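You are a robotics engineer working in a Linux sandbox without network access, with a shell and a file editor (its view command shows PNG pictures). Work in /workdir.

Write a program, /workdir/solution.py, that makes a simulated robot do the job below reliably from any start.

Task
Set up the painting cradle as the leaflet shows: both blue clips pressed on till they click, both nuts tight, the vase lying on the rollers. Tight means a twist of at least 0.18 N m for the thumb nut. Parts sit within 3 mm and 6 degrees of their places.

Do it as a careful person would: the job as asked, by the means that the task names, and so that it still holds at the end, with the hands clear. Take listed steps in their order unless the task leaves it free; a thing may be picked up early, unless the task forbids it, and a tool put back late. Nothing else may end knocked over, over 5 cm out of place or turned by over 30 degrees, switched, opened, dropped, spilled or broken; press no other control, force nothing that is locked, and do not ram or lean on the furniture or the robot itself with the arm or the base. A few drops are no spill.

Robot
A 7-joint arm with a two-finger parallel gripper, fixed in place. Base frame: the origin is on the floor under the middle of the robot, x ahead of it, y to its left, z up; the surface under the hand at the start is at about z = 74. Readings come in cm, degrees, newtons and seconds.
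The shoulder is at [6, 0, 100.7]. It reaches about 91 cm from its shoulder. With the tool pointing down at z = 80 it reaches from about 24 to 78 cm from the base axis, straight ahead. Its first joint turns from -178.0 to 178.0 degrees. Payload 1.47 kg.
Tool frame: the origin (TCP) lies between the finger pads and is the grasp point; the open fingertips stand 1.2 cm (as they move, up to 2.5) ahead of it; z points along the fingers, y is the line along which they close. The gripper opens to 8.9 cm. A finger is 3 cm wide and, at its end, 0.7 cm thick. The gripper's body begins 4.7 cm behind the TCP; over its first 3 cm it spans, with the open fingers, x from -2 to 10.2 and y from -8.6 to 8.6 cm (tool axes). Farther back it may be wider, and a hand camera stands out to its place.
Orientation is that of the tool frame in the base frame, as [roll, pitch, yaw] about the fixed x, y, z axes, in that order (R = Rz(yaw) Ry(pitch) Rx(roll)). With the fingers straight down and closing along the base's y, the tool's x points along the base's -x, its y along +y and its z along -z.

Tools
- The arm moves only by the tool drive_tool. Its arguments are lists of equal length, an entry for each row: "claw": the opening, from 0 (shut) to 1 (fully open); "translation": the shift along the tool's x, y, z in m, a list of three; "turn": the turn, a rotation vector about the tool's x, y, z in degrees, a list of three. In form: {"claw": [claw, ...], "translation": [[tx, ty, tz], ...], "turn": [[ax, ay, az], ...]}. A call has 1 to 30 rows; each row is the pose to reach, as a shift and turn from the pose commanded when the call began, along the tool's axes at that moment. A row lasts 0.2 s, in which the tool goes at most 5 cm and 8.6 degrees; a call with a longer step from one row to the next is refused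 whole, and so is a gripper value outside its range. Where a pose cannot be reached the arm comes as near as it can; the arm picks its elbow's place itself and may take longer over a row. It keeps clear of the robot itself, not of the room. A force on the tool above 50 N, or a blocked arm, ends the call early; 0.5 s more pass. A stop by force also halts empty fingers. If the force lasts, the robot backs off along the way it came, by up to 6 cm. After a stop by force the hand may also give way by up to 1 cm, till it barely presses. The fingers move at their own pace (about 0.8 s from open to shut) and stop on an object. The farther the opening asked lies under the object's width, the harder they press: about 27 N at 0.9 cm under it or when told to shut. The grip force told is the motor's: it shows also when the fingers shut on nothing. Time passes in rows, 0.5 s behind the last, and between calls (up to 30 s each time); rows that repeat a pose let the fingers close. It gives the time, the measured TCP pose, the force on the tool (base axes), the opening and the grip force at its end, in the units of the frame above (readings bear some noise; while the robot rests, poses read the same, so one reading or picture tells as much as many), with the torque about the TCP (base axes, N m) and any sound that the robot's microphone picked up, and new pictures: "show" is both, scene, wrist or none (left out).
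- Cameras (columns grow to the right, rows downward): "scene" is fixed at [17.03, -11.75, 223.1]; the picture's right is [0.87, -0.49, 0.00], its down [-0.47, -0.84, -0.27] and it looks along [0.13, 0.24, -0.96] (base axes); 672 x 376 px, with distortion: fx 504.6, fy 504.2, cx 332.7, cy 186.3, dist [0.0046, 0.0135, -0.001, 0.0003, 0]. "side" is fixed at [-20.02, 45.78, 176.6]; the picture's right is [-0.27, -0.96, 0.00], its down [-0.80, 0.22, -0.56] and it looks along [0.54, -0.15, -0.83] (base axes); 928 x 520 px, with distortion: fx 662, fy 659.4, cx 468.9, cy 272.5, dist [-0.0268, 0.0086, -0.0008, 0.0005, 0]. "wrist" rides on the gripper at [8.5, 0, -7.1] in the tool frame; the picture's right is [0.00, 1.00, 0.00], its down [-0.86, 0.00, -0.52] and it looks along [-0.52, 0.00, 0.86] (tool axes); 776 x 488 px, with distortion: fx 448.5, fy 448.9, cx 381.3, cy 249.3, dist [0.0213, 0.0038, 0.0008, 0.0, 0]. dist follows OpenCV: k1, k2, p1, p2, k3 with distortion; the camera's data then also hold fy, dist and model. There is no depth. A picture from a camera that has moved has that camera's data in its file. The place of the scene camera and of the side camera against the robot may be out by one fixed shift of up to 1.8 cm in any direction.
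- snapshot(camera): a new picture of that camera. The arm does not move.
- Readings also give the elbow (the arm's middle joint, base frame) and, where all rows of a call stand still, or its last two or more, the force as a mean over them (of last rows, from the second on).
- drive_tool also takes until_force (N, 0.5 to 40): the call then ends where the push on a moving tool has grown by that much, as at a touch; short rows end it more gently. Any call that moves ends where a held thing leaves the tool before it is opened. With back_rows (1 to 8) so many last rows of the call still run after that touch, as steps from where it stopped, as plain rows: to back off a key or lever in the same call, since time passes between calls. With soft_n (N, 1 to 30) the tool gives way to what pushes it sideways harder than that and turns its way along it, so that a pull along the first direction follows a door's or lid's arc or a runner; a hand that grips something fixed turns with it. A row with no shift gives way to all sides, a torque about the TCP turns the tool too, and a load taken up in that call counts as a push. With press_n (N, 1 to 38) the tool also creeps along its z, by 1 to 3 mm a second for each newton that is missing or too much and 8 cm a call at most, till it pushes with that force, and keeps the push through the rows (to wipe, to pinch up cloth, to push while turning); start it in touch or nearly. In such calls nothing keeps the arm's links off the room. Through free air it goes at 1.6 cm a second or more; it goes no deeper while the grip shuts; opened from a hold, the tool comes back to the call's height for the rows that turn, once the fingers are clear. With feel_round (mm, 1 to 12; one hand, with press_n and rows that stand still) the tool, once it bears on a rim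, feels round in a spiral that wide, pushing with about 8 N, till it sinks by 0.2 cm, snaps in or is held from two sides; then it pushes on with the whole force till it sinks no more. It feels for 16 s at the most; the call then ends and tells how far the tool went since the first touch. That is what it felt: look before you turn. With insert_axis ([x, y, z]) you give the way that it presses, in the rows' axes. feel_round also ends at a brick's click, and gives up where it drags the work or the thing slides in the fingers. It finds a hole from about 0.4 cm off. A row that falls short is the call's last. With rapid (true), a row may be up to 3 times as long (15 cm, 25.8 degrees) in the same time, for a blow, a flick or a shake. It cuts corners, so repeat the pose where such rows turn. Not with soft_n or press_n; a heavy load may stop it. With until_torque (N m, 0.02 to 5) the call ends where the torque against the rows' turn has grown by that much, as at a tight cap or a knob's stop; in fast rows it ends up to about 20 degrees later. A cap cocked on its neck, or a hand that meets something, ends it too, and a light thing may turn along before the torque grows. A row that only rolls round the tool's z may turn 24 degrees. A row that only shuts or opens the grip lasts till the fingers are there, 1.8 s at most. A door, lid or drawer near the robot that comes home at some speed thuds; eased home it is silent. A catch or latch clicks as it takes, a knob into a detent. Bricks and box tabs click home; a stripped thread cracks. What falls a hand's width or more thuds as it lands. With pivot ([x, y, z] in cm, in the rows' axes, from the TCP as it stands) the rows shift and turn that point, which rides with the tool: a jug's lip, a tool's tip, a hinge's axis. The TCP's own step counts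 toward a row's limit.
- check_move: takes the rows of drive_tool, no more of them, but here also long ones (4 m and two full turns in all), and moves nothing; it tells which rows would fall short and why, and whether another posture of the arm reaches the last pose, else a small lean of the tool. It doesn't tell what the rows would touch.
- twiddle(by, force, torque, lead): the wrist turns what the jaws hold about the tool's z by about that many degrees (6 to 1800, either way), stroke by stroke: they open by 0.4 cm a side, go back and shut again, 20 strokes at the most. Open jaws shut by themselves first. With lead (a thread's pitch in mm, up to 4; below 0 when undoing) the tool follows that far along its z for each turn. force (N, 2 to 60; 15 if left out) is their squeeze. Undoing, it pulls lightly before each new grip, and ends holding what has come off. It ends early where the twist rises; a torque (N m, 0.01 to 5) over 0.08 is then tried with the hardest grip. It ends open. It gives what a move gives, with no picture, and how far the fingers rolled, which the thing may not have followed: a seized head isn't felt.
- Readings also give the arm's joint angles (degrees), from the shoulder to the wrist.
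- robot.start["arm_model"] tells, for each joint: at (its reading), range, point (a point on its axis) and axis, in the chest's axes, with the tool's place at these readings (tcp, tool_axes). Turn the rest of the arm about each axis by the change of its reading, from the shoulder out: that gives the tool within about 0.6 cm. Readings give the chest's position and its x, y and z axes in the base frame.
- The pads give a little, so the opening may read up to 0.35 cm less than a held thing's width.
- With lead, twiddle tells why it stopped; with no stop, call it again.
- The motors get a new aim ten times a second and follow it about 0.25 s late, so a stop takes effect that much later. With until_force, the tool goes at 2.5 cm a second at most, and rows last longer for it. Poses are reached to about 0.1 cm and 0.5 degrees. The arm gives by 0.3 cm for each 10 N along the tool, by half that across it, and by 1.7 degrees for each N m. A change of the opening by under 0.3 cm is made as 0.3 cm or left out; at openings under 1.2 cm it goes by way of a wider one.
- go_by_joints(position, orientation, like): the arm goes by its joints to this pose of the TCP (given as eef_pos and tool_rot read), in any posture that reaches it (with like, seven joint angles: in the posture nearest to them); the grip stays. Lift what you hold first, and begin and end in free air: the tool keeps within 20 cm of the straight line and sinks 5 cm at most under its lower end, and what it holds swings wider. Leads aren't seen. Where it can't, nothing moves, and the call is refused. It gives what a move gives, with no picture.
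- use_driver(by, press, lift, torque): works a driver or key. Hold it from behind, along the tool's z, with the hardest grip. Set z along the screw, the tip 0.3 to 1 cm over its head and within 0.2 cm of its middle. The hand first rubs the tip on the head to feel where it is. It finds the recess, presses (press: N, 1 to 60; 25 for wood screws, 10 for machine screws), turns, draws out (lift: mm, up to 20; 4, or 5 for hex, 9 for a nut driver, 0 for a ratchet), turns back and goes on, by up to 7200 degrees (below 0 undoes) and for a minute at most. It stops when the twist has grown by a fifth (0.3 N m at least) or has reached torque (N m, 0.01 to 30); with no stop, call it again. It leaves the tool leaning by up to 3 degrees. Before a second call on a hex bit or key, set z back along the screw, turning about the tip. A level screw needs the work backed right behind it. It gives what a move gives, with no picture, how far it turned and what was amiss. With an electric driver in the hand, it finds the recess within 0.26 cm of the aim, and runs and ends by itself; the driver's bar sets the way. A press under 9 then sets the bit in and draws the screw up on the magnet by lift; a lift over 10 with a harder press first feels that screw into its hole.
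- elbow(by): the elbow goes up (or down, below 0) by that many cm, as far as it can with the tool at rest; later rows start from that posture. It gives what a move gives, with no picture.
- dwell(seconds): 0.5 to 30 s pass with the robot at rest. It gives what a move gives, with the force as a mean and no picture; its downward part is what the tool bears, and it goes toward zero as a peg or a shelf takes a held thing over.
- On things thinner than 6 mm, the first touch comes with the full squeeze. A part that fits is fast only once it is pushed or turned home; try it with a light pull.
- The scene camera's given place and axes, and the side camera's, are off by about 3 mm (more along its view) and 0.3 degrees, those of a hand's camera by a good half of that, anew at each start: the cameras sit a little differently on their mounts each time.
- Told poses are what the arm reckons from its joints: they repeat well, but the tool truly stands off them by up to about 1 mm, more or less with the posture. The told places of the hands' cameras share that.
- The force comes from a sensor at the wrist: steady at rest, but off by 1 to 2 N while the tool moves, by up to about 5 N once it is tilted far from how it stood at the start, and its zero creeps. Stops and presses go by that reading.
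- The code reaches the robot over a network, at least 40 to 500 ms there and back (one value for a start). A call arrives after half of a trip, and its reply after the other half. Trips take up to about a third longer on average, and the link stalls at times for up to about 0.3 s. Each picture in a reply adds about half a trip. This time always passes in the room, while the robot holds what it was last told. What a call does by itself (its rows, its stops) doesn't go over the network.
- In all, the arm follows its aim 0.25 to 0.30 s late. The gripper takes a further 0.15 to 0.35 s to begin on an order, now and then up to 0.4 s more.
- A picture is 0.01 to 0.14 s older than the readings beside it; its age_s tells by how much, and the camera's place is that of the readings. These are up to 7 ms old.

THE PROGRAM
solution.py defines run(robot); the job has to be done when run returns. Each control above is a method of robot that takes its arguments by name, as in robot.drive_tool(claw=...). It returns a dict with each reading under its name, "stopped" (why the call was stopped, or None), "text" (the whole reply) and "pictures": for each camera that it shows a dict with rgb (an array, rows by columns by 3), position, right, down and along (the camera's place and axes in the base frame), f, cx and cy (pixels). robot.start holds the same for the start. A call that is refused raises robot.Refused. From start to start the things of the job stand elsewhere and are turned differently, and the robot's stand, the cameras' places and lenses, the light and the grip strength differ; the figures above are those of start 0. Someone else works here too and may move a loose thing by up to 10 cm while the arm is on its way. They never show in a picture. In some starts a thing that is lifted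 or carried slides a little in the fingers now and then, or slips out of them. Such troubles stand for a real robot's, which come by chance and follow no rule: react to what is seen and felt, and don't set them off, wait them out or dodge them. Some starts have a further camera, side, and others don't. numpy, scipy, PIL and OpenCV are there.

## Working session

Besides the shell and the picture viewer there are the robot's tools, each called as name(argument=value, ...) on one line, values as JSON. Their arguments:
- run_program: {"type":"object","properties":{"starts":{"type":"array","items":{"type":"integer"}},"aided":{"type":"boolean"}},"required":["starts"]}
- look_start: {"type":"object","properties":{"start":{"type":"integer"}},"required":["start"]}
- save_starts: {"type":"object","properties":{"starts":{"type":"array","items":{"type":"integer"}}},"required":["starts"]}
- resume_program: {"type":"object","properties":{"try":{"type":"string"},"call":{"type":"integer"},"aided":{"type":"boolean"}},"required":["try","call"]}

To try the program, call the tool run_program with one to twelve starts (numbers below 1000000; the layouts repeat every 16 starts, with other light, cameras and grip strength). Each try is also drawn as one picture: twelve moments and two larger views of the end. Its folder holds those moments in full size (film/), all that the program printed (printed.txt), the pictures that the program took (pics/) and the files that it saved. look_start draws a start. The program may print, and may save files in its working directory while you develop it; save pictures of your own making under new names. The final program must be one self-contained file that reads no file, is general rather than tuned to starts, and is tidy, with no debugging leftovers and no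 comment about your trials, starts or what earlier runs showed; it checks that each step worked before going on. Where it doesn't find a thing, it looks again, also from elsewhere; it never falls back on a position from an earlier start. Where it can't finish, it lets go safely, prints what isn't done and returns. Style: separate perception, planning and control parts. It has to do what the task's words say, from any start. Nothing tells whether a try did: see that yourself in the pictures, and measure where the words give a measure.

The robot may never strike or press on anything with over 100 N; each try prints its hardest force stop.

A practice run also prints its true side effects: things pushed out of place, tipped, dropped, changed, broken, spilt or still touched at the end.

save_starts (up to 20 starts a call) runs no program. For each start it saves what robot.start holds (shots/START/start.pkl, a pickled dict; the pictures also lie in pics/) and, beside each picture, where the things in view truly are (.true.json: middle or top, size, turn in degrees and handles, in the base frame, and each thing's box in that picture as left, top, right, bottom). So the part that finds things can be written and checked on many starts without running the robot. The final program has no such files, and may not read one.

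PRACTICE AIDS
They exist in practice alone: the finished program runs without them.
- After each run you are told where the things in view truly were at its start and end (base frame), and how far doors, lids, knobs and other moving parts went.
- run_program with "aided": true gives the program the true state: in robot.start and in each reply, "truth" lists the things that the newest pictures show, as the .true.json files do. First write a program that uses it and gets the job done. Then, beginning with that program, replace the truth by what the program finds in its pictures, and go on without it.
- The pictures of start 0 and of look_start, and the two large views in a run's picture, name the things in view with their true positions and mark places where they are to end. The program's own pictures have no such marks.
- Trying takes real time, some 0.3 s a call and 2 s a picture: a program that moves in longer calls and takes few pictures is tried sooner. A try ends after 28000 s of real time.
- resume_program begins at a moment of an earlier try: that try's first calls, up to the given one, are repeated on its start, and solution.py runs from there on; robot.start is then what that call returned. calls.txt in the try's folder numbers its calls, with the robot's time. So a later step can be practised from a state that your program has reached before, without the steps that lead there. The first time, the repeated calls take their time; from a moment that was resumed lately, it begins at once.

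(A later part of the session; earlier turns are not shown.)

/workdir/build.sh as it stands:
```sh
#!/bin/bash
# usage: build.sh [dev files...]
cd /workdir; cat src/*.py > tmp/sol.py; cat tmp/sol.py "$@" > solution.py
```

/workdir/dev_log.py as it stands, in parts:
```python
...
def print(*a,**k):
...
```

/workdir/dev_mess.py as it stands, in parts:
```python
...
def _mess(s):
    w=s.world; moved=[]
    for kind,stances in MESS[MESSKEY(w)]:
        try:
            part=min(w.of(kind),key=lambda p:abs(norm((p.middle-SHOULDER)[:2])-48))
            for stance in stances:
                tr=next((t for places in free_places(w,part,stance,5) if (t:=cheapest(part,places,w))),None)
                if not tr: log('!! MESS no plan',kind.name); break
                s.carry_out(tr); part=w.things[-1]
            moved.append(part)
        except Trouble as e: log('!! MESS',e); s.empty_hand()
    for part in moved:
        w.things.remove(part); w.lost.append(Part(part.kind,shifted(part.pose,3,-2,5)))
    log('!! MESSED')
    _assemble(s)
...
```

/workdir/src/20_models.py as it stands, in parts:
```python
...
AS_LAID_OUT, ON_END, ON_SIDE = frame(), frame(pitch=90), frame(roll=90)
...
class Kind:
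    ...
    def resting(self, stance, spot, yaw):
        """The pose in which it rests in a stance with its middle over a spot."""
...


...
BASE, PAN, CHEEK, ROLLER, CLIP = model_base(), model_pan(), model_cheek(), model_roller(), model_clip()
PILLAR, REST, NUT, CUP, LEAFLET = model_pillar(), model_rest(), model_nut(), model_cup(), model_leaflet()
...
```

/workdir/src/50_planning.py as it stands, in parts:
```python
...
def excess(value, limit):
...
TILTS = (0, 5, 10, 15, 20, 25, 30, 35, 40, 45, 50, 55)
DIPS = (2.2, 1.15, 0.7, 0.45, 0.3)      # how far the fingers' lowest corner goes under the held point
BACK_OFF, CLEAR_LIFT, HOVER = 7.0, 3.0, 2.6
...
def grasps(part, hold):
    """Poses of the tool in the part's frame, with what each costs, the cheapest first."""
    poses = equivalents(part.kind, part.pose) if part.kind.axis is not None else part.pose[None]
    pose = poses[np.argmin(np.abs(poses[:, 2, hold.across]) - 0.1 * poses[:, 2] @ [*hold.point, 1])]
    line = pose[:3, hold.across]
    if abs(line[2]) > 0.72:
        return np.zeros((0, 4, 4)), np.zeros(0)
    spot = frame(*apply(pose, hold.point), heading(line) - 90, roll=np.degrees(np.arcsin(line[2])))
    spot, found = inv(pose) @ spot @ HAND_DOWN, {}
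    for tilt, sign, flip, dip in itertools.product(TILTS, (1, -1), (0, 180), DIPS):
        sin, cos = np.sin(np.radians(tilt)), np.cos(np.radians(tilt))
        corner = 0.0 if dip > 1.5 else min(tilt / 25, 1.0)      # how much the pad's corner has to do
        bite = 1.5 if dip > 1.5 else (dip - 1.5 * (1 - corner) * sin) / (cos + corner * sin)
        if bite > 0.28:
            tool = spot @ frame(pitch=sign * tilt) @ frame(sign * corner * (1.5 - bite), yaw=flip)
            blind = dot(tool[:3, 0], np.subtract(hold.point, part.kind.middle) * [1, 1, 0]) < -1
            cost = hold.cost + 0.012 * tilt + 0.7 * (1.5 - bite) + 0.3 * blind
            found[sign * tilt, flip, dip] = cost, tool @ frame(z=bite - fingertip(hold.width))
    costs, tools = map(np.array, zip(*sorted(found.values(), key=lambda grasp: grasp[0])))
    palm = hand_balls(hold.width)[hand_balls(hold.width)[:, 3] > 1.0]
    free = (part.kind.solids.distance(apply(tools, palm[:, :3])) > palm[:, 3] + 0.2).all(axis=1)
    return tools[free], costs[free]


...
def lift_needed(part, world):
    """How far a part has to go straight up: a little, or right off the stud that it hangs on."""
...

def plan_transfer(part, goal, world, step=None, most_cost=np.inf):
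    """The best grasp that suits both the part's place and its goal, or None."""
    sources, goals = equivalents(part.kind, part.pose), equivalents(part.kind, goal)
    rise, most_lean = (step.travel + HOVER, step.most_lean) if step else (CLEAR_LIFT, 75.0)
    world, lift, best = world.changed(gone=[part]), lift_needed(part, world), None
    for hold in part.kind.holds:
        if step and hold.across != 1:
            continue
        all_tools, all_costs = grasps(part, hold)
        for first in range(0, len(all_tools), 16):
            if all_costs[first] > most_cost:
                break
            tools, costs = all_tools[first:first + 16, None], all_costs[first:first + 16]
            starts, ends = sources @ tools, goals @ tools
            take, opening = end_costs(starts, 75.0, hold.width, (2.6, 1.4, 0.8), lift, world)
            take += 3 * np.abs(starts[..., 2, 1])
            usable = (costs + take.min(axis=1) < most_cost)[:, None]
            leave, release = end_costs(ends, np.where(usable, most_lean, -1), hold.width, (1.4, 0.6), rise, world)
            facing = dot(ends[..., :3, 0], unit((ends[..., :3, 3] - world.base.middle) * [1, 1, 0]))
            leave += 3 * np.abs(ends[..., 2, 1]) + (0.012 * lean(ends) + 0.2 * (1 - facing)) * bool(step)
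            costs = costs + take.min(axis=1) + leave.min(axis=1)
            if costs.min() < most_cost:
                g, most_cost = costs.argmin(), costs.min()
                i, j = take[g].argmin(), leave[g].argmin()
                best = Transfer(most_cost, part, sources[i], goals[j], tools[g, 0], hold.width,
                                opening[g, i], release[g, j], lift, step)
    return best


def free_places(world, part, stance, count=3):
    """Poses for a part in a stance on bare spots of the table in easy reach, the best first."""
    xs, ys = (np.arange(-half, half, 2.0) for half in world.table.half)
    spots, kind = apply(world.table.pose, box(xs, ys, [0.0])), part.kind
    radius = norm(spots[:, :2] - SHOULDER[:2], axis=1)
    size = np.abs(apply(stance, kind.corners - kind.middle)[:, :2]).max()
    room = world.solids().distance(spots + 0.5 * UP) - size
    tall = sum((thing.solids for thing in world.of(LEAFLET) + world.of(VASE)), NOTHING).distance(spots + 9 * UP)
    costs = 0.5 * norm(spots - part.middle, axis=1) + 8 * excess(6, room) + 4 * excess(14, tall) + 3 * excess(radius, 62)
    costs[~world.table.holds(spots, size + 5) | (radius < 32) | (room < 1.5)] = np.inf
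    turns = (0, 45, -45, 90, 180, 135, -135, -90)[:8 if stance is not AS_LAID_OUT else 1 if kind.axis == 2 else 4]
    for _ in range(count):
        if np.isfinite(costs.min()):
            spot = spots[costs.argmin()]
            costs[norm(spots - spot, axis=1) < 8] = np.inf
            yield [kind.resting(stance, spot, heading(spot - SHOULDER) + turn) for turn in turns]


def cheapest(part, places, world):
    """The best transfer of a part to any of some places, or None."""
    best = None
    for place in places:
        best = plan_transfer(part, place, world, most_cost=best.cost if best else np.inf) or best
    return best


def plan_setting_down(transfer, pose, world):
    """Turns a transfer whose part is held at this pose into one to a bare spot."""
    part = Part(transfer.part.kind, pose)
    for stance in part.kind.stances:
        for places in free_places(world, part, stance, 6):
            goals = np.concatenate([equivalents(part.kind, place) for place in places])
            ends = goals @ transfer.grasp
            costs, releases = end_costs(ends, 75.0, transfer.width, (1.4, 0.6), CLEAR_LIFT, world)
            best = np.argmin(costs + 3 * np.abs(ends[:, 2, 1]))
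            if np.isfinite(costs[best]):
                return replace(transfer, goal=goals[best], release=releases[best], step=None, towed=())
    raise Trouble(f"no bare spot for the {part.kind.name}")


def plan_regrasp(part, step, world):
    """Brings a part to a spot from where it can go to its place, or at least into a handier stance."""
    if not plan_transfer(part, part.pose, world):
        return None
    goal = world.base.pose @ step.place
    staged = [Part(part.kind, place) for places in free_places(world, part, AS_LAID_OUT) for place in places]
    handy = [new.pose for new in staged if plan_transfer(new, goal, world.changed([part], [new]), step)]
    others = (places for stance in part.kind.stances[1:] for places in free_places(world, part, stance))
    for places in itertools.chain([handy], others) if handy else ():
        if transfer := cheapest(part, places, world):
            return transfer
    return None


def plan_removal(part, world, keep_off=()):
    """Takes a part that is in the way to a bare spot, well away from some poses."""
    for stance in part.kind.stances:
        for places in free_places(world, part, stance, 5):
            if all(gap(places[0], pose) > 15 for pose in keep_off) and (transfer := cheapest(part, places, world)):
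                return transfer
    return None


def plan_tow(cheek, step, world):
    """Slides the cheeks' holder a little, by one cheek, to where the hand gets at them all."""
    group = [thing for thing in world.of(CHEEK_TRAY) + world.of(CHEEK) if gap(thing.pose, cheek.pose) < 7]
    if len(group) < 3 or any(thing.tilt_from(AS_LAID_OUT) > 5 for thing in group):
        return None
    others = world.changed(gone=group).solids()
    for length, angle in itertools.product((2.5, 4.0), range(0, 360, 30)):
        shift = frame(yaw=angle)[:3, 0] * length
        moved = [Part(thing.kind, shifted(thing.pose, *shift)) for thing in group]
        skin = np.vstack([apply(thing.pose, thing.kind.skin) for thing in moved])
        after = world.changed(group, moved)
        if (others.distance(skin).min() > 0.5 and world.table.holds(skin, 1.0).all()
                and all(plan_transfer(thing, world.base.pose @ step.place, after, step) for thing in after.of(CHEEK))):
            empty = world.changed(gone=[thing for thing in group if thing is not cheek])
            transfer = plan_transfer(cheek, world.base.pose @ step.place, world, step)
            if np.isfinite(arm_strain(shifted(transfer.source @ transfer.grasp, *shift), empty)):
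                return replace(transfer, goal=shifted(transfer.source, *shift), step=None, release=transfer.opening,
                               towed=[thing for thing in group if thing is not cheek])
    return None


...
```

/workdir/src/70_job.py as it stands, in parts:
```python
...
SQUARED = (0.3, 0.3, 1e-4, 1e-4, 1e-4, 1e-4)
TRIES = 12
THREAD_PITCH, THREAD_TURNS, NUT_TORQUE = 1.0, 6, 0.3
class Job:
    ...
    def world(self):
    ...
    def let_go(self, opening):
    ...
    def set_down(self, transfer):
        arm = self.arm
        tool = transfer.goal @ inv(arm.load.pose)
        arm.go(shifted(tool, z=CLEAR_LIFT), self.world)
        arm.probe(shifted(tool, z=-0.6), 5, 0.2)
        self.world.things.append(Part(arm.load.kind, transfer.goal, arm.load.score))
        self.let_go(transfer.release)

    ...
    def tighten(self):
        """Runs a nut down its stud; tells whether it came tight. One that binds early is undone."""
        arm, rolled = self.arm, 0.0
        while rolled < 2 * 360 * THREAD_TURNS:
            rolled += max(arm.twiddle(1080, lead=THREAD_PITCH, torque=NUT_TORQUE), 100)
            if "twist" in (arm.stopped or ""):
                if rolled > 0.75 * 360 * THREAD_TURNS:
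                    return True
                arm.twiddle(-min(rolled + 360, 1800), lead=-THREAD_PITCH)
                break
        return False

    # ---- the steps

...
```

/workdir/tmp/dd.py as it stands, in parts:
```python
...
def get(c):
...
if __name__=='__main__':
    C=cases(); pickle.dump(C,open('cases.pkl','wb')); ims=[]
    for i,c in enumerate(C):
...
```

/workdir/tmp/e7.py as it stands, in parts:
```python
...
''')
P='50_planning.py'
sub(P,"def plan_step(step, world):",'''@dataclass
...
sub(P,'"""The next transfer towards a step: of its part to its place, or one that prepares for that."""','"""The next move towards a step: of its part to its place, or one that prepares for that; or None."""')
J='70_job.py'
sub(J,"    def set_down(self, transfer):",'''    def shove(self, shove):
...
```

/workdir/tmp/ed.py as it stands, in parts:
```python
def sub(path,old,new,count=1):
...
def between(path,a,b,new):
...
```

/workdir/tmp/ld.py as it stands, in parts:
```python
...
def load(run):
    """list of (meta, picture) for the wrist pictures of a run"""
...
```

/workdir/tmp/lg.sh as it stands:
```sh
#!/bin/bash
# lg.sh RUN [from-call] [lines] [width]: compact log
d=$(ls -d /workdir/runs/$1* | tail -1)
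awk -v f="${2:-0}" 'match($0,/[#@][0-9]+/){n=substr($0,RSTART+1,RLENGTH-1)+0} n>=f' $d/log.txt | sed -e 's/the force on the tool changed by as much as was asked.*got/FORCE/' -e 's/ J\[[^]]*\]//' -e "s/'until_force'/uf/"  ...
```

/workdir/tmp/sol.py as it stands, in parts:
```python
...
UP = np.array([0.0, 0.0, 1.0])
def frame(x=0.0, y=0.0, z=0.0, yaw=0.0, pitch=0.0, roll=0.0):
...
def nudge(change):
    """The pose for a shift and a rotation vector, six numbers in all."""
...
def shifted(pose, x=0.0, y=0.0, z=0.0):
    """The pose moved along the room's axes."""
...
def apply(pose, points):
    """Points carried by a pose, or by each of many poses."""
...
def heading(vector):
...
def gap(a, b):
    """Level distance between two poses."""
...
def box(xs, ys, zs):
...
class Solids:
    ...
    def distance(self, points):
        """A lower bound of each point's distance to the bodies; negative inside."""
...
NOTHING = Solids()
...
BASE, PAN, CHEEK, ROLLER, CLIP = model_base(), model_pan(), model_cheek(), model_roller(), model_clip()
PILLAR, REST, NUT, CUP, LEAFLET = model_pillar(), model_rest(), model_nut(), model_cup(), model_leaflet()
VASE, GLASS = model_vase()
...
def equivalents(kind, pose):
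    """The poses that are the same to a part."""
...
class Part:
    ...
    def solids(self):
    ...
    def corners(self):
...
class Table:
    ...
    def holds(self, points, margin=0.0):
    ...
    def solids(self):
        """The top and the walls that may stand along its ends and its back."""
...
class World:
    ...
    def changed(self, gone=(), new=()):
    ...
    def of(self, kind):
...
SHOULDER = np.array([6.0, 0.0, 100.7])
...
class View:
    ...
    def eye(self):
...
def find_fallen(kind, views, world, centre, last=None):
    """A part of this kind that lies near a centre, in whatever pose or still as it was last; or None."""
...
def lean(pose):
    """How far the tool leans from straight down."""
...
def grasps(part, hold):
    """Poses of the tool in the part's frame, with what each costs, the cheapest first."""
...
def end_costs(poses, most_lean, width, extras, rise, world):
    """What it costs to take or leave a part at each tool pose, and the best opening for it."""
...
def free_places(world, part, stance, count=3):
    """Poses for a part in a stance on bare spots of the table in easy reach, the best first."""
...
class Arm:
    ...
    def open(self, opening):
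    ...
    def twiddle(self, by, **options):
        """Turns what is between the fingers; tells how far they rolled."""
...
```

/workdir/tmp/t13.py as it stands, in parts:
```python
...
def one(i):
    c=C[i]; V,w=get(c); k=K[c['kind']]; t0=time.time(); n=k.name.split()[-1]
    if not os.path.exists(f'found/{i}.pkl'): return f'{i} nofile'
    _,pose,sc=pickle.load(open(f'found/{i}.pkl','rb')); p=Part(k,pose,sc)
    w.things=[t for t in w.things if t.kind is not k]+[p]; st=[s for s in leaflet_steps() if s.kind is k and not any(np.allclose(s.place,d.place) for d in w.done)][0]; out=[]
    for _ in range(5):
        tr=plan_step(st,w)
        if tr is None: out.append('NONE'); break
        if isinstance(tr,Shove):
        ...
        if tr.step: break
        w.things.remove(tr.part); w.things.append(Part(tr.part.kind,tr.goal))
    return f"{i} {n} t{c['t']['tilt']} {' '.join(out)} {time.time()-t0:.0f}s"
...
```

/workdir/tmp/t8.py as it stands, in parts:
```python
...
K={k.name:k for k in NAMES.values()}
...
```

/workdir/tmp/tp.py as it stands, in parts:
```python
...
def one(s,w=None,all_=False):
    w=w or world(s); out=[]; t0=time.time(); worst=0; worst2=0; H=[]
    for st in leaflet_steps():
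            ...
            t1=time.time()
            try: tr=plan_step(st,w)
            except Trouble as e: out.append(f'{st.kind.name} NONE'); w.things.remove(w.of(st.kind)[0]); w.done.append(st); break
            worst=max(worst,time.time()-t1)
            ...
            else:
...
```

```bash
cd /workdir; tmp/lg.sh 021_start1 460 400 170 | grep -E '^(!!|>)|RESULT|twidd|FOUND|SHORT|INHAND' | head -60; tail -5 runs/021_start1/calls.txt
```

```text
    @469 find_fallen 4s FOUND thumb nut [44.8  20.78 84.33] mytilt0 s0.84 confirmed err[ 0.   -0.02  0.43] 0.0 tilt180
> take @469 thumb nut cost1.4 lean0/0 open5.1/3.9
> put @478 thumb nut cost1.4 lean0/0 open5.1/3.9
    @480 INHAND thumb nut off[ 0.04 -0.02  0.46] tilt180 SLID
    @483 insert SHORT [-0.15  0.32  1.4 ] False
    @486 INHAND thumb nut off[ 0.02 -0.04  0.36] tilt180 SLID
    @489 insert SHORT [0.33 0.37 1.36] False
!! thumb nut: the thumb nut does not go into its place
> set_down @491 thumb nut cost1.4 lean0/0 open5.1/3.9
> take @495 thumb nut cost1.4 lean0/0 open5.1/3.9
> put @503 thumb nut cost1.4 lean0/0 open5.1/3.9
    @505 INHAND thumb nut off[ 0.44 -0.01  0.09] tilt179 SLID
    @508 insert SHORT [ 0.96 -0.18  0.43] True
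> tighten @508
  #509 twidd 0 {'by': 1080,'lead': 1.0,'torque': 0.3} t1676 p[45.95,18.84,86.51] r[179.7,-0.8,55.6] F[-0.9,0.5,-1.1] w0.0 g20.0 fingers rolled: 440.0 | strokes: 3 | stopp
  #510 twidd 0 {'by': 1080,'lead': 1.0,'torque': 0.3} t1678 p[46.0,18.83,86.52] r[179.6,-0.8,55.6] F[0.8,0.3,-1.5] w0.0 g20.6 fingers rolled: 0.0 | strokes: 0 | stopped: 
  #511 twidd 0 {'by': 1080,'lead': 1.0,'torque': 0.3} t1680 p[46.0,18.83,86.52] r[179.6,-0.8,55.6] F[0.7,0.5,-1.5] w0.0 g20.2 fingers rolled: 0.0 | strokes: 0 | stopped: 
  #512 twidd 0 {'by': 1080,'lead': 1.0,'torque': 0.3} t1682 p[46.0,18.83,86.52] r[179.6,-0.8,55.6] F[0.8,0.5,-1.4] w0.0 g19.8 fingers rolled: 0.0 | strokes: 0 | stopped: 
  #513 twidd 0 {'by': 1080,'lead': 1.0,'torque': 0.3} t1684 p[46.0,18.83,86.52] r[179.6,-0.8,55.6] F[0.7,0.4,-1.4] w0.0 g19.8 fingers rolled: 0.0 | strokes: 0 | stopped: 
  #514 twidd 0 {'by': 1080,'lead': 1.0,'torque': 0.3} t1686 p[46.0,18.83,86.52] r[179.6,-0.8,55.6] F[0.8,0.2,-1.4] w0.0 g20.3 fingers rolled: 0.0 | strokes: 0 | stopped: 
  #515 twidd 0 {'by': 1080,'lead': 1.0,'torque': 0.3} t1688 p[46.0,18.83,86.52] r[179.6,-0.8,55.6] F[0.7,0.3,-1.4] w0.0 g20.6 fingers rolled: 0.0 | strokes: 0 | stopped: 
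  #516 twidd 0 {'by': 1080,'lead': 1.0,'torque': 0.3} t1691 p[46.0,18.83,86.52] r[179.6,-0.8,55.6] F[0.7,0.3,-1.4] w0.0 g20.5 fingers rolled: 0.0 | strokes: 0 | stopped: 
  #517 twidd 0 {'by': 1080,'lead': 1.0,'torque': 0.3} t1693 p[46.0,18.83,86.52] r[179.6,-0.8,55.6] F[0.9,0.2,-1.5] w0.0 g20.2 fingers rolled: 0.0 | strokes: 0 | stopped: 
  #518 twidd 0 {'by': 1080,'lead': 1.0,'torque': 0.3} t1695 p[46.0,18.83,86.52] r[179.6,-0.8,55.6] F[0.8,0.3,-1.4] w0.0 g20.0 fingers rolled: 0.0 | strokes: 0 | stopped: 
  #519 twidd 0 {'by': 1080,'lead': 1.0,'torque': 0.3} t1697 p[46.0,18.83,86.52] r[179.6,-0.8,55.6] F[0.8,0.2,-1.4] w0.0 g20.3 fingers rolled: 0.0 | strokes: 0 | stopped: 
  #520 twidd 0 {'by': 1080,'lead': 1.0,'torque': 0.3} t1699 p[46.0,18.83,86.52] r[179.6,-0.8,55.6] F[0.8,0.2,-1.4] w0.0 g20.4 fingers rolled: 0.0 | strokes: 0 | stopped: 
  #521 twidd 0 {'by': 1080,'lead': 1.0,'torque': 0.3} t1701 p[46.0,18.83,86.52] r[179.6,-0.8,55.6] F[0.8,0.2,-1.4] w0.0 g20.5 fingers rolled: 0.0 | strokes: 0 | stopped: 
  #522 twidd 0 {'by': 1080,'lead': 1.0,'torque': 0.3} t1704 p[46.0,18.83,86.52] r[179.6,-0.8,55.6] F[0.7,0.1,-1.4] w0.0 g20.1 fingers rolled: 0.0 | strokes: 0 | stopped: 
  #523 twidd 0 {'by': 1080,'lead': 1.0,'torque': 0.3} t1706 p[46.0,18.83,86.52] r[179.6,-0.8,55.6] F[0.7,0.1,-1.3] w0.0 g20.3 fingers rolled: 0.0 | strokes: 0 | stopped: 
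  #524 twidd 0 {'by': 1080,'lead': 1.0,'torque': 0.3} t1708 p[46.0,18.83,86.52] r[179.6,-0.8,55.6] F[0.9,0.1,-1.6] w0.0 g20.3 fingers rolled: 0.0 | strokes: 0 | stopped: 
  #525 twidd 0 {'by': 1080,'lead': 1.0,'torque': 0.3} t1710 p[46.0,18.83,86.52] r[179.6,-0.8,55.6] F[0.7,0.0,-1.5] w0.0 g21.1 fingers rolled: 0.0 | strokes: 0 | stopped: 
  #526 twidd 0 {'by': 1080,'lead': 1.0,'torque': 0.3} t1712 p[46.0,18.83,86.52] r[179.6,-0.8,55.6] F[0.8,0.1,-1.5] w0.0 g20.4 fingers rolled: 0.0 | strokes: 0 | stopped: 
  #527 twidd 0 {'by': 1080,'lead': 1.0,'torque': 0.3} t1714 p[46.0,18.83,86.52] r[179.6,-0.8,55.6] F[0.9,-0.1,-1.4] w0.0 g20.3 fingers rolled: 0.0 | strokes: 0 | stopped:
  #528 twidd 0 {'by': 1080,'lead': 1.0,'torque': 0.3} t1717 p[46.0,18.83,86.52] r[179.6,-0.8,55.6] F[0.5,0.0,-1.5] w0.0 g20.1 fingers rolled: 0.0 | strokes: 0 | stopped: 
  #529 twidd 0 {'by': 1080,'lead': 1.0,'torque': 0.3} t1719 p[46.0,18.83,86.52] r[179.6,-0.8,55.6] F[0.6,0.2,-1.6] w0.0 g20.8 fingers rolled: 0.0 | strokes: 0 | stopped: 
  #530 twidd 0 {'by': 1080,'lead': 1.0,'torque': 0.3} t1721 p[46.0,18.83,86.52] r[179.6,-0.8,55.6] F[0.8,0.0,-1.6] w0.0 g20.2 fingers rolled: 0.0 | strokes: 0 | stopped: 
  #531 twidd 0 {'by': 1080,'lead': 1.0,'torque': 0.3} t1723 p[46.0,18.83,86.52] r[179.6,-0.8,55.6] F[0.7,0.1,-1.5] w0.0 g20.1 fingers rolled: 0.0 | strokes: 0 | stopped: 
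  #532 twidd 0 {'by': 1080,'lead': 1.0,'torque': 0.3} t1725 p[46.0,18.83,86.52] r[179.6,-0.8,55.6] F[0.8,0.2,-1.6] w0.0 g20.7 fingers rolled: 0.0 | strokes: 0 | stopped: 
  #533 twidd 0 {'by': 1080,'lead': 1.0,'torque': 0.3} t1727 p[46.0,18.83,86.52] r[179.6,-0.8,55.6] F[0.8,0.2,-1.6] w0.0 g20.3 fingers rolled: 0.0 | strokes: 0 | stopped: 
  #534 twidd 0 {'by': 1080,'lead': 1.0,'torque': 0.3} t1730 p[46.0,18.83,86.52] r[179.6,-0.8,55.6] F[0.8,0.3,-1.5] w0.0 g19.9 fingers rolled: 0.0 | strokes: 0 | stopped: 
  #535 twidd 0 {'by': 1080,'lead': 1.0,'torque': 0.3} t1732 p[46.0,18.83,86.52] r[179.6,-0.8,55.6] F[0.8,0.5,-1.6] w0.0 g20.3 fingers rolled: 0.0 | strokes: 0 | stopped: 
  #536 twidd 0 {'by': 1080,'lead': 1.0,'torque': 0.3} t1734 p[46.0,18.83,86.52] r[179.6,-0.8,55.6] F[0.8,0.4,-1.4] w0.0 g20.2 fingers rolled: 0.0 | strokes: 0 | stopped: 
  #537 twidd 0 {'by': 1080,'lead': 1.0,'torque': 0.3} t1736 p[46.0,18.83,86.52] r[179.6,-0.8,55.6] F[0.8,0.3,-1.5] w0.0 g19.8 fingers rolled: 0.0 | strokes: 0 | stopped: 
  #538 twidd 0 {'by': 1080,'lead': 1.0,'torque': 0.3} t1738 p[46.0,18.83,86.52] r[179.6,-0.8,55.6] F[0.7,0.4,-1.5] w0.0 g20.4 fingers rolled: 0.0 | strokes: 0 | stopped: 
  #539 twidd 0 {'by': 1080,'lead': 1.0,'torque': 0.3} t1740 p[46.0,18.83,86.52] r[179.6,-0.8,55.6] F[0.8,0.5,-1.6] w0.0 g20.6 fingers rolled: 0.0 | strokes: 0 | stopped: 
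  #540 twidd 0 {'by': 1080,'lead': 1.0,'torque': 0.3} t1742 p[46.0,18.83,86.52] r[179.6,-0.8,55.6] F[0.6,0.1,-1.5] w0.0 g20.6 fingers rolled: 0.0 | strokes: 0 | stopped: 
  #541 twidd 0 {'by': 1080,'lead': 1.0,'torque': 0.3} t1745 p[46.0,18.83,86.52] r[179.6,-0.8,55.6] F[0.6,0.3,-1.6] w0.0 g20.2 fingers rolled: 0.0 | strokes: 0 | stopped: 
  #542 twidd 0 {'by': 1080,'lead': 1.0,'torque': 0.3} t1747 p[46.0,18.83,86.52] r[179.6,-0.8,55.6] F[0.8,0.4,-1.6] w0.0 g19.8 fingers rolled: 0.0 | strokes: 0 | stopped: 
  #543 twidd 0 {'by': 1080,'lead': 1.0,'torque': 0.3} t1749 p[46.0,18.83,86.52] r[179.6,-0.8,55.6] F[0.8,0.2,-1.7] w0.0 g20.1 fingers rolled: 0.0 | strokes: 0 | stopped: 
  #544 twidd 0 {'by': 1080,'lead': 1.0,'torque': 0.3} t1751 p[46.0,18.83,86.52] r[179.6,-0.8,55.6] F[0.6,0.0,-1.7] w0.0 g20.3 fingers rolled: 0.0 | strokes: 0 | stopped: 
  #545 twidd 0 {'by': 1080,'lead': 1.0,'torque': 0.3} t1753 p[46.0,18.83,86.52] r[179.6,-0.8,55.6] F[0.7,0.1,-1.7] w0.0 g20.8 fingers rolled: 0.0 | strokes: 0 | stopped: 
  #546 twidd 0 {'by': 1080,'lead': 1.0,'torque': 0.3} t1756 p[46.0,18.83,86.52] r[179.6,-0.8,55.6] F[0.7,0.1,-1.5] w0.0 g20.7 fingers rolled: 0.0 | strokes: 0 | stopped: 
  #547 twidd 0 {'by': 1080,'lead': 1.0,'torque': 0.3} t1758 p[46.0,18.83,86.52] r[179.6,-0.8,55.6] F[0.6,0.1,-1.7] w0.0 g20.4 fingers rolled: 0.0 | strokes: 0 | stopped: 
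  #548 twidd 0 {'by': 1080,'lead': 1.0,'torque': 0.3} t1760 p[46.0,18.83,86.52] r[179.6,-0.8,55.6] F[0.7,0.2,-1.6] w0.0 g20.3 fingers rolled: 0.0 | strokes: 0 | stopped: 
    @548 tighten RESULT False
!! thumb nut: the thumb nut is not fast
> search @550 thumb nut thumb nut
> look_for @550 thumb nut [45.9 19.  84. ] thumb nut
    @561 find_fallen 4s FOUND thumb nut [41.56 13.99 74.92] mytilt0 s0.95  err[ 0.06 -0.01  0.02] -0.0 tilt0
> take @561 thumb nut cost1.5 lean0/0 open5.1/3.9
655 2188.5 s snapshot
656 2193.1 s drive_tool
657 2194.5 s elbow
658 2194.6 s snapshot
659 2200.9 s drive_tool
```

```bash
cd /workdir; cat > tmp/t21.py <<'E'
from dd import *
C=pickle.load(open('cases.pkl','rb'))
i=int(sys.argv[1]); c=C[i]; V,w=get(c); k=K[c['kind']]
_,pose,sc=pickle.load(open(f'found/{i}.pkl','rb')); p=Part(k,pose,sc)
w.things=[t for t in w.things if t.kind is not k]+[p]
print(p.middle,p.pose[2,:3],w.table.z,p.corners[:,2].min(), norm((p.middle-SHOULDER)[:2]))
w2=w.changed(gone=[p])
for hold in k.holds:
    tools,costs=grasps(p,hold)
    if not len(tools): continue
    S=equivalents(k,p.pose)@tools[:,None]
    take,_=end_costs(S,75.,hold.width,(2.6,1.4,.8),3,w2)
    ok=np.isfinite(take)
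    def sl(P): return np.round(np.sign(P[...,2,0])*lean(P)).astype(int)
    print(hold.point,hold.across,len(tools),'take leans',sorted(set(sl(S)[ok&(abs(S[...,2,1])<.15)].tolist())))
    for st in k.stances:
        for places in free_places(w,p,st,2):
            E=np.concatenate([equivalents(k,q)@tools[:,None] for q in places],axis=1)
            leave,_=end_costs(E,75.,hold.width,(1.4,.6),3,w2); ok2=np.isfinite(leave)
            print('  stance',st[2,:3].round(),places[0][:2,3].round(),'leave',sorted(set(sl(E)[ok2&(abs(E[...,2,1])<.15)].tolist())),'both',int((ok.any(axis=1)&ok2.any(axis=1)).sum()))
E
cd tmp; export OMP_NUM_THREADS=1 OPENBLAS_NUM_THREADS=1; python t21.py 42; python t21.py 13 | tail -12
```

```text
[52.848 14.227 74.847] [-0.011  0.014 -1.   ] 74.06217543776965 73.93535763559403 48.96035167988028
(0, 0, 0.9) 1 178 take leans [-44, -43, -41, -40, -39, -38, -36, -35, -34, -33, -31, -30, -29, -28, -26, -25, -24, -23, -21, -20, -19, -18, -16, -15, -14, -13, -11, -10, -9, -8, -7, -6, -5, -4, -3, -2, -1, 0, 1, 2, 3, 4, 5, 6, 7, 8, 9, 10, 11, 13, 14, 15, 16, 18, 19, 20, 21, 23, 24, 25, 26, 28, 29, 30, 31, 33, 34, 35, 36, 38, 39, 40, 41, 43, 44, 45, 46, 48, 49, 50, 51, 53, 54, 55, 56]
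  stance [-0.  0.  1.] [58.  7.] leave [] both 0
  stance [-0.  0.  1.] [62. 14.] leave [] both 0
  stance [-1.  0.  0.] [57.  7.] leave [] both 0
  stance [-1.  0.  0.] [61. 14.] leave [] both 0
[56.22  19.082 76.551] [ 0.106 -0.986  0.126] 73.99242765861312 75.18806250376014 53.72269992460557
(0, 0, 1.45) 0 178 take leans [-45, -40, -35, -31, -26, -21, -16, -12, -8, 8, 12, 16, 21, 26, 31, 35, 40, 45, 50, 55]
  stance [-0.  0.  1.] [46. 46.] leave [] both 0
  stance [-0.  0.  1.] [46. 38.] leave [] both 0
  stance [-0.  1.  0.] [45. 47.] leave [-33, -32, -28, -27, -23, -22, -18, -17, -13, -12, -8, -7, -3, -2, 2, 3, 7, 8, 12, 13, 17, 18, 22, 23, 27, 28, 32, 33, 37, 38, 42, 43, 47, 48, 52, 57, 62] both 46
  stance [-0.  1.  0.] [45. 39.] leave [-38, -37, -33, -32, -28, -27, -23, -22, -18, -17, -13, -12, -8, -7, -3, -2, 2, 3, 7, 8, 12, 13, 17, 18, 22, 23, 27, 28, 32, 33, 37, 38, 42, 43, 47, 48, 52, 57, 62] both 50
(0, 0, 1.2) 0 178 take leans [-45, -40, -35, -31, -26, -21, -16, -8, -6, 6, 8, 16, 21, 26, 31, 35, 40, 45, 50, 55]
  stance [-0.  0.  1.] [46. 46.] leave [] both 0
  stance [-0.  0.  1.] [46. 38.] leave [] both 0
  stance [-0.  1.  0.] [45. 47.] leave [-33, -32, -28, -27, -23, -22, -18, -17, -13, -12, -8, -7, -3, -2, 2, 3, 7, 8, 12, 13, 17, 18, 22, 23, 27, 28, 32, 33, 37, 38, 42, 43, 47, 48, 52, 57, 62] both 44
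  stance [-0.  1.  0.] [45. 39.] leave [-38, -37, -33, -32, -28, -27, -23, -22, -18, -17, -13, -12, -8, -7, -3, -2, 2, 3, 7, 8, 12, 13, 17, 18, 22, 23, 27, 28, 32, 33, 37, 38, 42, 43, 47, 48, 52, 57, 62] both 48
```

```bash
cd /workdir/tmp; cat ed.py; cat > e30.py <<'E'
from ed import *
between('20_models','def equivalents(kind, pose):','@dataclass(eq=False)\nclass Part:','''@lru_cache(maxsize=None)
def symmetries(kind):
    if kind.axis is None:
        return np.array([frame(), frame(yaw=180)])
    turns = [nudge(angle * np.eye(6)[3 + kind.axis]) for angle in range(0, 360, 6)]
    if kind in (ROLLER, PILLAR):
        turns += [turn @ frame(*kind.middle, pitch=180) @ frame(*-kind.middle) for turn in turns]
    return np.array(turns)


def equivalents(kind, poses):
    """The poses that are the same to a part as a pose, or as any of several."""
    return (np.reshape(poses, (-1, 1, 4, 4)) @ symmetries(kind)).reshape(-1, 4, 4)


''')
E
sed -n 1,12p ed.py >/dev/null
```

```text
def sub(path,old,new,count=1):
    p='/workdir/src/'+path if not path.startswith('/') else path; s=open(p).read()
    assert s.count(old)>=1,('missing',old[:60]); assert count!=1 or s.count(old)==1,('many',old[:60])
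    open(p,'w').write(s.replace(old,new))
def between(path,a,b,new):
    p='/workdir/src/'+path if not path.startswith('/') else path; s=open(p).read(); i=s.index(a); j=s.index(b,i+1) if b else len(s)
    open(p,'w').write(s[:i]+new+s[j:])
```

```bash
cd /workdir/tmp; python - <<'E'
import pickle
C=pickle.load(open('cases.pkl','rb'))
from collections import defaultdict
d=defaultdict(list)
for i,c in enumerate(C): d[c['kind']].append(f"{i}:{c['t']['tilt'] if c['t'] else None}")
for k,v in d.items(): print(k,' '.join(v))
E
sed -n 70,135p ../src/40_scene.py
```

```text
slotted cheek 0:76 4:0 10:90 12:10 18:90 25:90 28:0 35:87
brush cup 1:0 7:0 16:0 22:0 32:0
drip pan 2:0 9:0 24:25 34:13
keeper clip 3:0 13:83 19:27 29:24
rest pillar 5:64 14:90 20:90 30:61 38:-1 39:-1 40:-1 41:-1
thumb nut 6:0 15:0 21:0 31:0 42:-1 43:-1 44:-1
rubber roller 8:49 17:36 23:8 33:11
hand rest 11:0 26:0 36:35
vase 27:90 37:90
    """Likely poses of a part that rests in this stance, by its colour and outline, the best first."""
    table, outline = world.table, apply(stance, kind.patch)
    screen = world.of(LEAFLET)[0].solids if world.of(LEAFLET) else NOTHING
    cells, plan = colour_map(kind.colour, outline[:, 2].mean(), views, table, screen, VASE_RADIUS * (kind is VASE))
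    upright_round = kind.axis == 2 and stance[2, 2] ** 2 > 0.9
    yaws = [0] if upright_round else range(-24, 25, 3) if kind is LEAFLET else range(-90, 90, 6)
    answers = np.array([cv2.filter2D(plan.astype(np.float32), -1, stencil(outline, yaw),
                                     borderType=cv2.BORDER_CONSTANT) for yaw in yaws])
    apart = 0.9 * np.ptp(outline[:, :2], axis=0).min() + 0.6
    merit = answers.max(axis=0) * table.holds(cells, 8.0 if kind is LEAFLET else 0.5)
    while merit.max() > 0.1:
        cell = np.unravel_index(merit.argmax(), merit.shape)
        yaw = heading(table.pose[:3, 0]) + yaws[answers[:, cell[0], cell[1]].argmax()]
        yield Part(kind, frame(*cells[cell][:2], table.z, yaw) @ stance, merit[cell])
        merit[norm(cells - cells[cell], axis=2) < apart] = 0


def best_views(part, views, blockers, most=5):
    """The views that show a part best."""
    points = apply(part.pose, part.kind.edges.start[::3])
    merits = np.array([view.sees(points, blockers).mean() ** 2 / norm(view.eye - part.middle) for view in views])
    if part.kind is VASE:       # its paint shows only from the side
        merits *= [1 - dot(unit(view.eye - part.middle), part.pose[:3, 2]) ** 8 for view in views]
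    return [views[i] for i in np.argsort(-merits)[:most] if merits[i] > 0]


def refit(part, views, blockers, slack=1.0, spread=ON_LEVEL):
    """A part's pose as the views show it, when it is within slack of where it was taken to be."""
    views = best_views(part, views, blockers)
    if not views:
        return Part(part.kind, part.pose, 0.0)
    widest = np.clip(slack * views[0].focus[0] / norm(views[0].eye - part.middle), 5, 30)
    if part.kind.axis == 2 and abs(part.pose[2, 2]) > 0.99:
        spread = (*spread[:5], 1e-4)
    fit = fit_pose(part, views, blockers, spread, np.round(np.geomspace(widest, 2, 6)))
    if part.kind is VASE and abs(fit.pose[2, 2]) < 0.7:     # the paint's border is ragged; the glass's is true
        return replace(fit, pose=fit_pose(Part(GLASS, fit.pose), views, blockers, spread, (6, 4, 3, 2, 2)).pose)
    return fit


def fit_in_place(meant, views, blockers):
    """How a part really sits that is meant to sit so: just shifted, unless a free fit is clearly better."""
    level = refit(meant, views, blockers, 0.7, UNTURNED)
    free = refit(meant, views, blockers, 0.7, FREE)
    return free if free.score > level.score + 0.1 else level


def overlaps(part, others):
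    """Whether the part's middle lies over the ground that another one stands on."""
    for other in others:
        outline = cv2.convexHull(other.corners[:, :2].astype(np.float32))
        if cv2.pointPolygonTest(outline, part.middle[:2].tolist(), True) > -0.6:
            return True
    return False


def guesses(kind, count, views, world):
    """Poses that are worth a fit when looking for parts of a kind."""
    if kind is CHEEK:
        return [Part(CHEEK, tray.pose @ frame(yaw=yaw) @ frame(0, y, SLOT_FLOOR))
                for tray in world.of(CHEEK_TRAY) for yaw in (0, 90) for y in (-3, 3)]
    others = [part for part in world.parts() if (kind, part.kind) != (ROLLER, ROLLER_TRAY)]
    stance = frame(z=ROLLER_RADIUS * (kind is ROLLER))
    free = (part for part in candidates(kind, stance, views, world) if not overlaps(part, others))
    found = list(itertools.islice(free, count + 3))
    if kind is BASE:
```

```bash
cd /workdir/tmp; sed -i "s/'20_models'/'20_models.py'/" e30.py; cat >> e30.py <<'E'
P='50_planning.py'
sub(P,'''def plan_transfer(part, goal, world, step=None, most_cost=np.inf):
    """The best grasp that suits both the part's place and its goal, or None."""''','''def plan_transfer(part, goal, world, step=None):
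    """The best grasp that suits both the part's place and its goal, or None. Goals may be several at one spot."""''')
sub(P,"lift_needed(part, world), None\n","lift_needed(part, world), None\n    most_cost = np.inf\n")
between(P,'def cheapest(','def plan_setting_down','')
sub(P,"goals = np.concatenate([equivalents(part.kind, place) for place in places])","goals = equivalents(part.kind, places)")
sub(P,"yield [kind.resting(stance, spot, heading(spot - SHOULDER) + turn) for turn in turns]","yield np.array([kind.resting(stance, spot, heading(spot - SHOULDER) + turn) for turn in turns])")
between(P,'def plan_regrasp','def plan_removal','''def plan_regrasp(part, step, world):
    """Brings a part to a spot from where it can go to its place, or at least into a handier stance.

    A small part that has to be turned over may be let go a little above the table, for the fingers' sake.
    """
    if not plan_transfer(part, part.pose, world):
        return None
    kind, goal = part.kind, world.base.pose @ step.place

    def handy(place):
        new = Part(kind, place)
        return plan_transfer(new, goal, world.changed([part], [new]), step)

    for stance in kind.stances:
        spots = list(free_places(world, part, stance))
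        if stance is AS_LAID_OUT:
            spots = [np.array(kept) for places in spots if (kept := list(filter(handy, places)))]
        if not spots:
            return None
        for fall, places in itertools.product((0, 0.5, 1.0) if kind in (NUT, CLIP) else (0,), spots):
            if transfer := plan_transfer(part, shifted(places, z=fall), world):
                return transfer
    return None


''')
sub(P,"and (transfer := cheapest(part, places, world)):","and (transfer := plan_transfer(part, places, world)):")
sub(P,"DIPS = (2.2, 1.15, 0.7, 0.45, 0.3)      #","DIPS = (2.2, 1.35, 1.15, 0.7, 0.45, 0.3)    #")
sub(P,'''        corner = 0.0 if dip > 1.5 else min(tilt / 25, 1.0)      # how much the pad's corner has to do
''','''        corner = 0.0 if dip > 1.2 else min(tilt / 25, 1.0)      # how much the pad's corner has to do
''')
sub(P,"        if bite > 0.28:\n","        if bite > 0.28 and (corner or tilt > 30 or dip != 1.35 or not tilt == 0 and False):\n" if False else "        if bite > 0.28 and (dip != 1.35 or tilt > 30):\n")
J='70_job.py'
sub(J,'''        self.world.things.append(Part(arm.load.kind, transfer.goal, arm.load.score))
        self.let_go(transfer.release)''','''        part = Part(arm.load.kind, transfer.goal, arm.load.score)
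        rests = part.corners[:, 2].min() < self.world.table.z + 0.2
        (self.world.things if rests else self.world.lost).append(part)
        self.let_go(transfer.release)''')
sub(J,'''            if "twist" in (arm.stopped or ""):
                if rolled > 0.75 * 360 * THREAD_TURNS:
                    return True
                arm.twiddle(-min(rolled + 360, 1800), lead=-THREAD_PITCH)
                break
''','''            if "twist" in (arm.stopped or ""):
                if rolled > 0.75 * 360 * THREAD_TURNS:
                    return True
                arm.twiddle(-min(rolled + 360, 1800), lead=-THREAD_PITCH)
                break
            if arm.width < 1:
                break
''')
E
python e30.py; cd ..; ./build.sh dev_log.py; sed -i 's/cheapest(part,places,w)/plan_transfer(part,places,w) or (kind in (NUT,CLIP) and plan_transfer(part,shifted(places,z=.8),w))/' dev_mess.py; cd tmp; export OMP_NUM_THREADS=1 OPENBLAS_NUM_THREADS=1
sed -i 's/w.things.append(Part(tr.part.kind,tr.goal))/f=Part(tr.part.kind,tr.goal); f=f.corners[:,2].min()-w.table.z; out[-1]+=f"f{f:.1f}"*int(f>.2); w.things.append(Part(tr.part.kind,shifted(tr.goal,z=-f)))/' t13.py; time python t13.py
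```

```text
0 cheek t76 47/45c5.5 20/70c3.1 50/40c3.5 4s | 1 cup t0 0/0c0.4 0s | 2 pan t0 0/0c1.8 0s | 3 clip t0 0/0c1.6 0s | 4 cheek t0 0/0c0.2 0s | 5 pillar t64 16/49c3.8 0s | 6 nut t0 0/0c1.2 0s | 7 cup t0 0/0c0.2 0s | 8 roller t49 0/0c0.8 0s | 9 pan t0 0/0c2.3 0s | 10 cheek t90 SHOVE[-10.  -3.]l40 20/70c3.1 50/40c3.4 2s | 11 rest t0 5/5c1.1 0s | 12 cheek t10 SHOVE[-5. -9.]l40 25/72c3.2 50/40c2.3 2s | 13 clip t83 55/28c4.9f0.5 0/0c0.8 2s | 14 pillar t90 41/50c5.1 0s | 15 nut t0 0/0c1.2 0s | 16 cup t0 0/0c0.1 0s | 17 roller t36 0/0c1.5 0s | 18 cheek t90 30/60c3.8 15/75c1.5 0/0c0.3 3s | 19 clip t27 1/27c1.1 0s | 20 nofile | 21 nut t0 0/0c1.2 0s | 22 cup t0 5/5c0.4 0s | 23 roller t8 drip pan0/0c0.9 24/0c4.1 2s | 24 pan t25 11/14c2.7 0s | 25 cheek t90 SHOVE[0. 4.]l20 SHOVE[0. 4.]l20 SHOVE[0. 4.]l20 SHOVE[0. 4.]l20 45/45c4.6 4s | 26 rest t0 7/0c2.3 0s | 27 vase t90 6/0c1.3 0s | 28 cheek t0 0/0c0.3 0s | 29 clip t24 0/24c1.5 0s | 30 pillar t61 40/21c2.2 0s | 31 nut t0 0/0c1.3 0s | 32 cup t0 0/0c0.1 0s | 33 roller t11 0/0c1.4 0s | 34 pan t13 5/14c2.5 0s | 35 cheek t87 15/68c3.2 0/0c0.0 40/50c1.0 0/0c0.3 4s | 36 rest t35 SHOVE[3. 6.]l40 SHOVE[-6.  3.]l0 SHOVE[-3.  1.]l0 SHOVE[-3.  2.]l0 SHOVE[-2. -3.]l0 2s | 37 vase t90 0/0c0.4 0s | 38 pillar t-1 40/50c3.3 0s | 39 pillar t-1 SHOVE[ 3. -3.]l20 SHOVE[-3.  3.]l20 SHOVE[ 3. -3.]l20 SHOVE[-3.  3.]l20 SHOVE[ 3. -3.]l20 8s | 40 nofile | 41 nofile | 42 nut t-1 55/34c3.4f0.5 55/35c2.9f1.0 0/0c1.4 16s | 43 nut t-1 57/33c2.3f0.5 0/0c1.0 0/0c1.0 0/0c1.0 0/0c1.0 31s | 44 nut t-1 0/0c1.5 0s
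real	1m19.941s
user	2m19.913s
sys	0m1.381s
```

```bash
cd /workdir/tmp; cat > e31.py <<'E'
from ed import *
P='50_planning.py'
between(P,'def free_places','def plan_setting_down','''def placings(kind, stance, spot):
    """A part's poses in a stance on a spot of the table, turned this way and that."""
    turns = (0, 45, -45, 90, 180, 135, -135, -90)[:8 if stance is not AS_LAID_OUT else 1 if kind.axis == 2 else 4]
    return np.array([kind.resting(stance, spot, heading(spot - SHOULDER) + turn) for turn in turns])


def free_spots(world, part, stance, count=3):
    """Bare spots of the table in easy reach that have room for a part in a stance, the best first."""
    xs, ys = (np.arange(-half, half, 2.0) for half in world.table.half)
    spots, kind = apply(world.table.pose, box(xs, ys, [0.0])), part.kind
    radius = norm(spots[:, :2] - SHOULDER[:2], axis=1)
    size = np.abs(apply(stance, kind.corners - kind.middle)[:, :2]).max()
    room = world.solids().distance(spots + 0.5 * UP) - size
    tall = sum((thing.solids for thing in world.of(LEAFLET) + world.of(VASE)), NOTHING).distance(spots + 9 * UP)
    costs = 0.5 * norm(spots - part.middle, axis=1) + 8 * excess(6, room) + 4 * excess(14, tall) + 3 * excess(radius, 62)
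    costs[~world.table.holds(spots, size + 5) | (radius < 32) | (room < 1.5)] = np.inf
    for _ in range(count):
        if np.isfinite(costs.min()):
            spot = spots[costs.argmin()]
            costs[norm(spots - spot, axis=1) < 8] = np.inf
            yield spot


''')
sub(P,'''        for places in free_places(world, part, stance, 6):
            goals = equivalents(part.kind, places)''','''        for spot in free_spots(world, part, stance, 6):
            goals = equivalents(part.kind, placings(part.kind, stance, spot))''')
between(P,'def plan_regrasp','def plan_tow','''def plan_regrasp(part, step, world):
    """Brings a part to a spot from where it can go to its place, or at least into a handier stance.

    A small part that has to be turned over may be let go a little above the table, for the fingers' sake.
    """
    if not plan_transfer(part, part.pose, world):
        return None
    kind = part.kind
    falls = (0, 0.6, 1.3) if kind in (NUT, CLIP) else (0,)

    def leads_on(place, spot, rank):
        new = Part(kind, place)
        after = world.changed([part], [new])
        if rank == 0:
            return plan_transfer(new, world.base.pose @ step.place, after, step)
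        return plan_transfer(new, shifted(placings(kind, kind.stances[rank - 1], spot), z=falls[-1]), after)

    for rank, stance in enumerate(kind.stances):
        for spot in free_spots(world, part, stance):
            places = np.array([place for place in placings(kind, stance, spot) if leads_on(place, spot, rank)])
            for fall in falls if len(places) else ():
                if transfer := plan_transfer(part, shifted(places, z=fall), world):
                    return transfer
    return None


def plan_removal(part, world, keep_off=()):
    """Takes a part that is in the way to a bare spot, well away from some poses."""
    for stance in part.kind.stances:
        for spot in free_spots(world, part, stance, 5):
            if all(gap(frame(*spot), pose) > 15 for pose in keep_off):
                if transfer := plan_transfer(part, placings(part.kind, stance, spot), world):
                    return transfer
    return None


''')
sub('70_job.py','TRIES = 12','TRIES = 16')
E
python e31.py; cd ..; ./build.sh dev_log.py; sed -i 's/for places in free_places(w,part,stance,5) if/for spot in free_spots(w,part,stance,5) for places in [placings(kind,stance,spot)] if/; s/z=.8/z=1.2/' dev_mess.py; cd tmp; export OMP_NUM_THREADS=1 OPENBLAS_NUM_THREADS=1
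python t13.py 0 10 12 13 14 18 25 35 39 42 43; sed -i 's/            try: tr=plan_step(st,w)/            tr=plan_step(st,w)/; s/            except Trouble as e: out/            if not isinstance(tr,Transfer): out/' tp.py; python tp.py
```

```text
0 cheek t76 47/45c5.5 20/70c3.1 50/40c3.5 18s | 10 cheek t90 SHOVE[-10.  -3.]l40 20/70c3.1 50/40c3.4 4s | 12 cheek t10 SHOVE[-5. -9.]l40 25/72c3.2 50/40c2.3 3s | 13 clip t83 55/28c4.9f0.6 0/0c0.8 1s | 14 pillar t90 41/50c5.1 0s | 18 cheek t90 55/35c6.0 25/65c1.9 0/0c0.2 5s | 25 cheek t90 SHOVE[0. 4.]l20 SHOVE[0. 4.]l20 SHOVE[0. 4.]l20 SHOVE[0. 4.]l20 45/45c4.6 5s | 35 cheek t87 25/58c3.3 20/70c0.3 0/0c0.2 4s | 39 pillar t-1 SHOVE[ 3. -3.]l20 SHOVE[-3.  3.]l20 SHOVE[ 3. -3.]l20 SHOVE[-3.  3.]l20 SHOVE[ 3. -3.]l20 8s | 42 nut t-1 55/34c3.4f0.6 50/40c2.7f1.3 0/0c1.4 14s | 43 nut t-1 57/33c2.2f0.6 35/55c2.4f1.3 0/0c1.4 15s
0 8s/1 /0.2 
1 8s/1 /0.2 nut r73 t20/20 x0 c1.6 STAGE
2 9s/1 /0.1 clip r86 t45/45 x1 c2.6 STAGE
3 11s/2 /0.2 cheek r85 t40/40 x4 c4.5 TOW[-2.2  1.2  0. ]; cheek r86 t40/40 x-4 c2.7 NOLOWSTAGE
4 9s/1 /0.2 nut r31 t5/5 x0 c2.0 STAGE
5 9s/1 /0.2 
6 9s/2 /0.1 clip r80 t40/40 x-0 c2.7 STAGE
8 8s/1 /0.2 
9 9s/1 /0.2 nut r77 t25/25 x-0 c1.7 STAGE
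10 7s/1 /0.1 vase r56 t55/35 x-1 c2.2 NOLOW
11 8s/1 /0.2 
13 8s/1 /0.2 
14 9s/1 /0.2 
15 7s/1 /0.1 
```

```bash
cd /workdir/tmp; export OMP_NUM_THREADS=1 OPENBLAS_NUM_THREADS=1; python - <<'E'
from dd import *
C=pickle.load(open('cases.pkl','rb'))
for i in (38,39,40,41):
    c=C[i]; V,w=get(c); print(i,c['run'],c['ns'],c['t'],c['spot'])
    print(apply(inv(w.base.pose),c['t']['centre']))
    p=find_fallen(PILLAR,V,w,c['spot'])
    print(p and (p.middle,p.pose[2,2],p.score))
    if p: pickle.dump((p.kind.name,p.pose,p.score),open(f'found/{i}.pkl','wb'))
E
python t13.py 38 39 40 41
```

```text
38 021_start2 [330, 332, 334, 336, 339] {'centre': [35.8, -12.5, 75.1], 'tilt': -1} [ 35.5 -12.5  75.5]
[ 34.405 -11.104   1.052]
(array([ 35.809, -12.546,  75.127]), np.float64(-1.0278022335649511e-07), np.float32(0.49358913))
39 021_start3 [286, 288, 290, 292, 294] {'centre': [49, 23.1, 75.1], 'tilt': -1} [43.4 39.5 75.5]
[-26.376   1.015   1.09 ]
None
40 021_start2 [347, 349, 351, 353, 355] {'centre': [0, 0, 0], 'tilt': -1} [ 47.9 -30.   75.5]
[ 22.05  -46.955 -74.048]
None
41 021_start2 [366, 368, 370, 372, 374] {'centre': [0, 0, 0], 'tilt': -1} [ 83.4 -38.5  75.5]
[ 22.05  -46.955 -74.048]
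None
38 pillar t-1 40/50c3.3 0s | 39 pillar t-1 SHOVE[ 3. -3.]l20 SHOVE[-3.  3.]l20 SHOVE[ 3. -3.]l20 SHOVE[-3.  3.]l20 SHOVE[ 3. -3.]l20 8s | 40 nofile | 41 nofile
```

```bash
cd /workdir; rm tmp/found/39.pkl; ./build.sh dev_log.py dev_mess.py; python -c "import solution"
```

```text
(no output)
```

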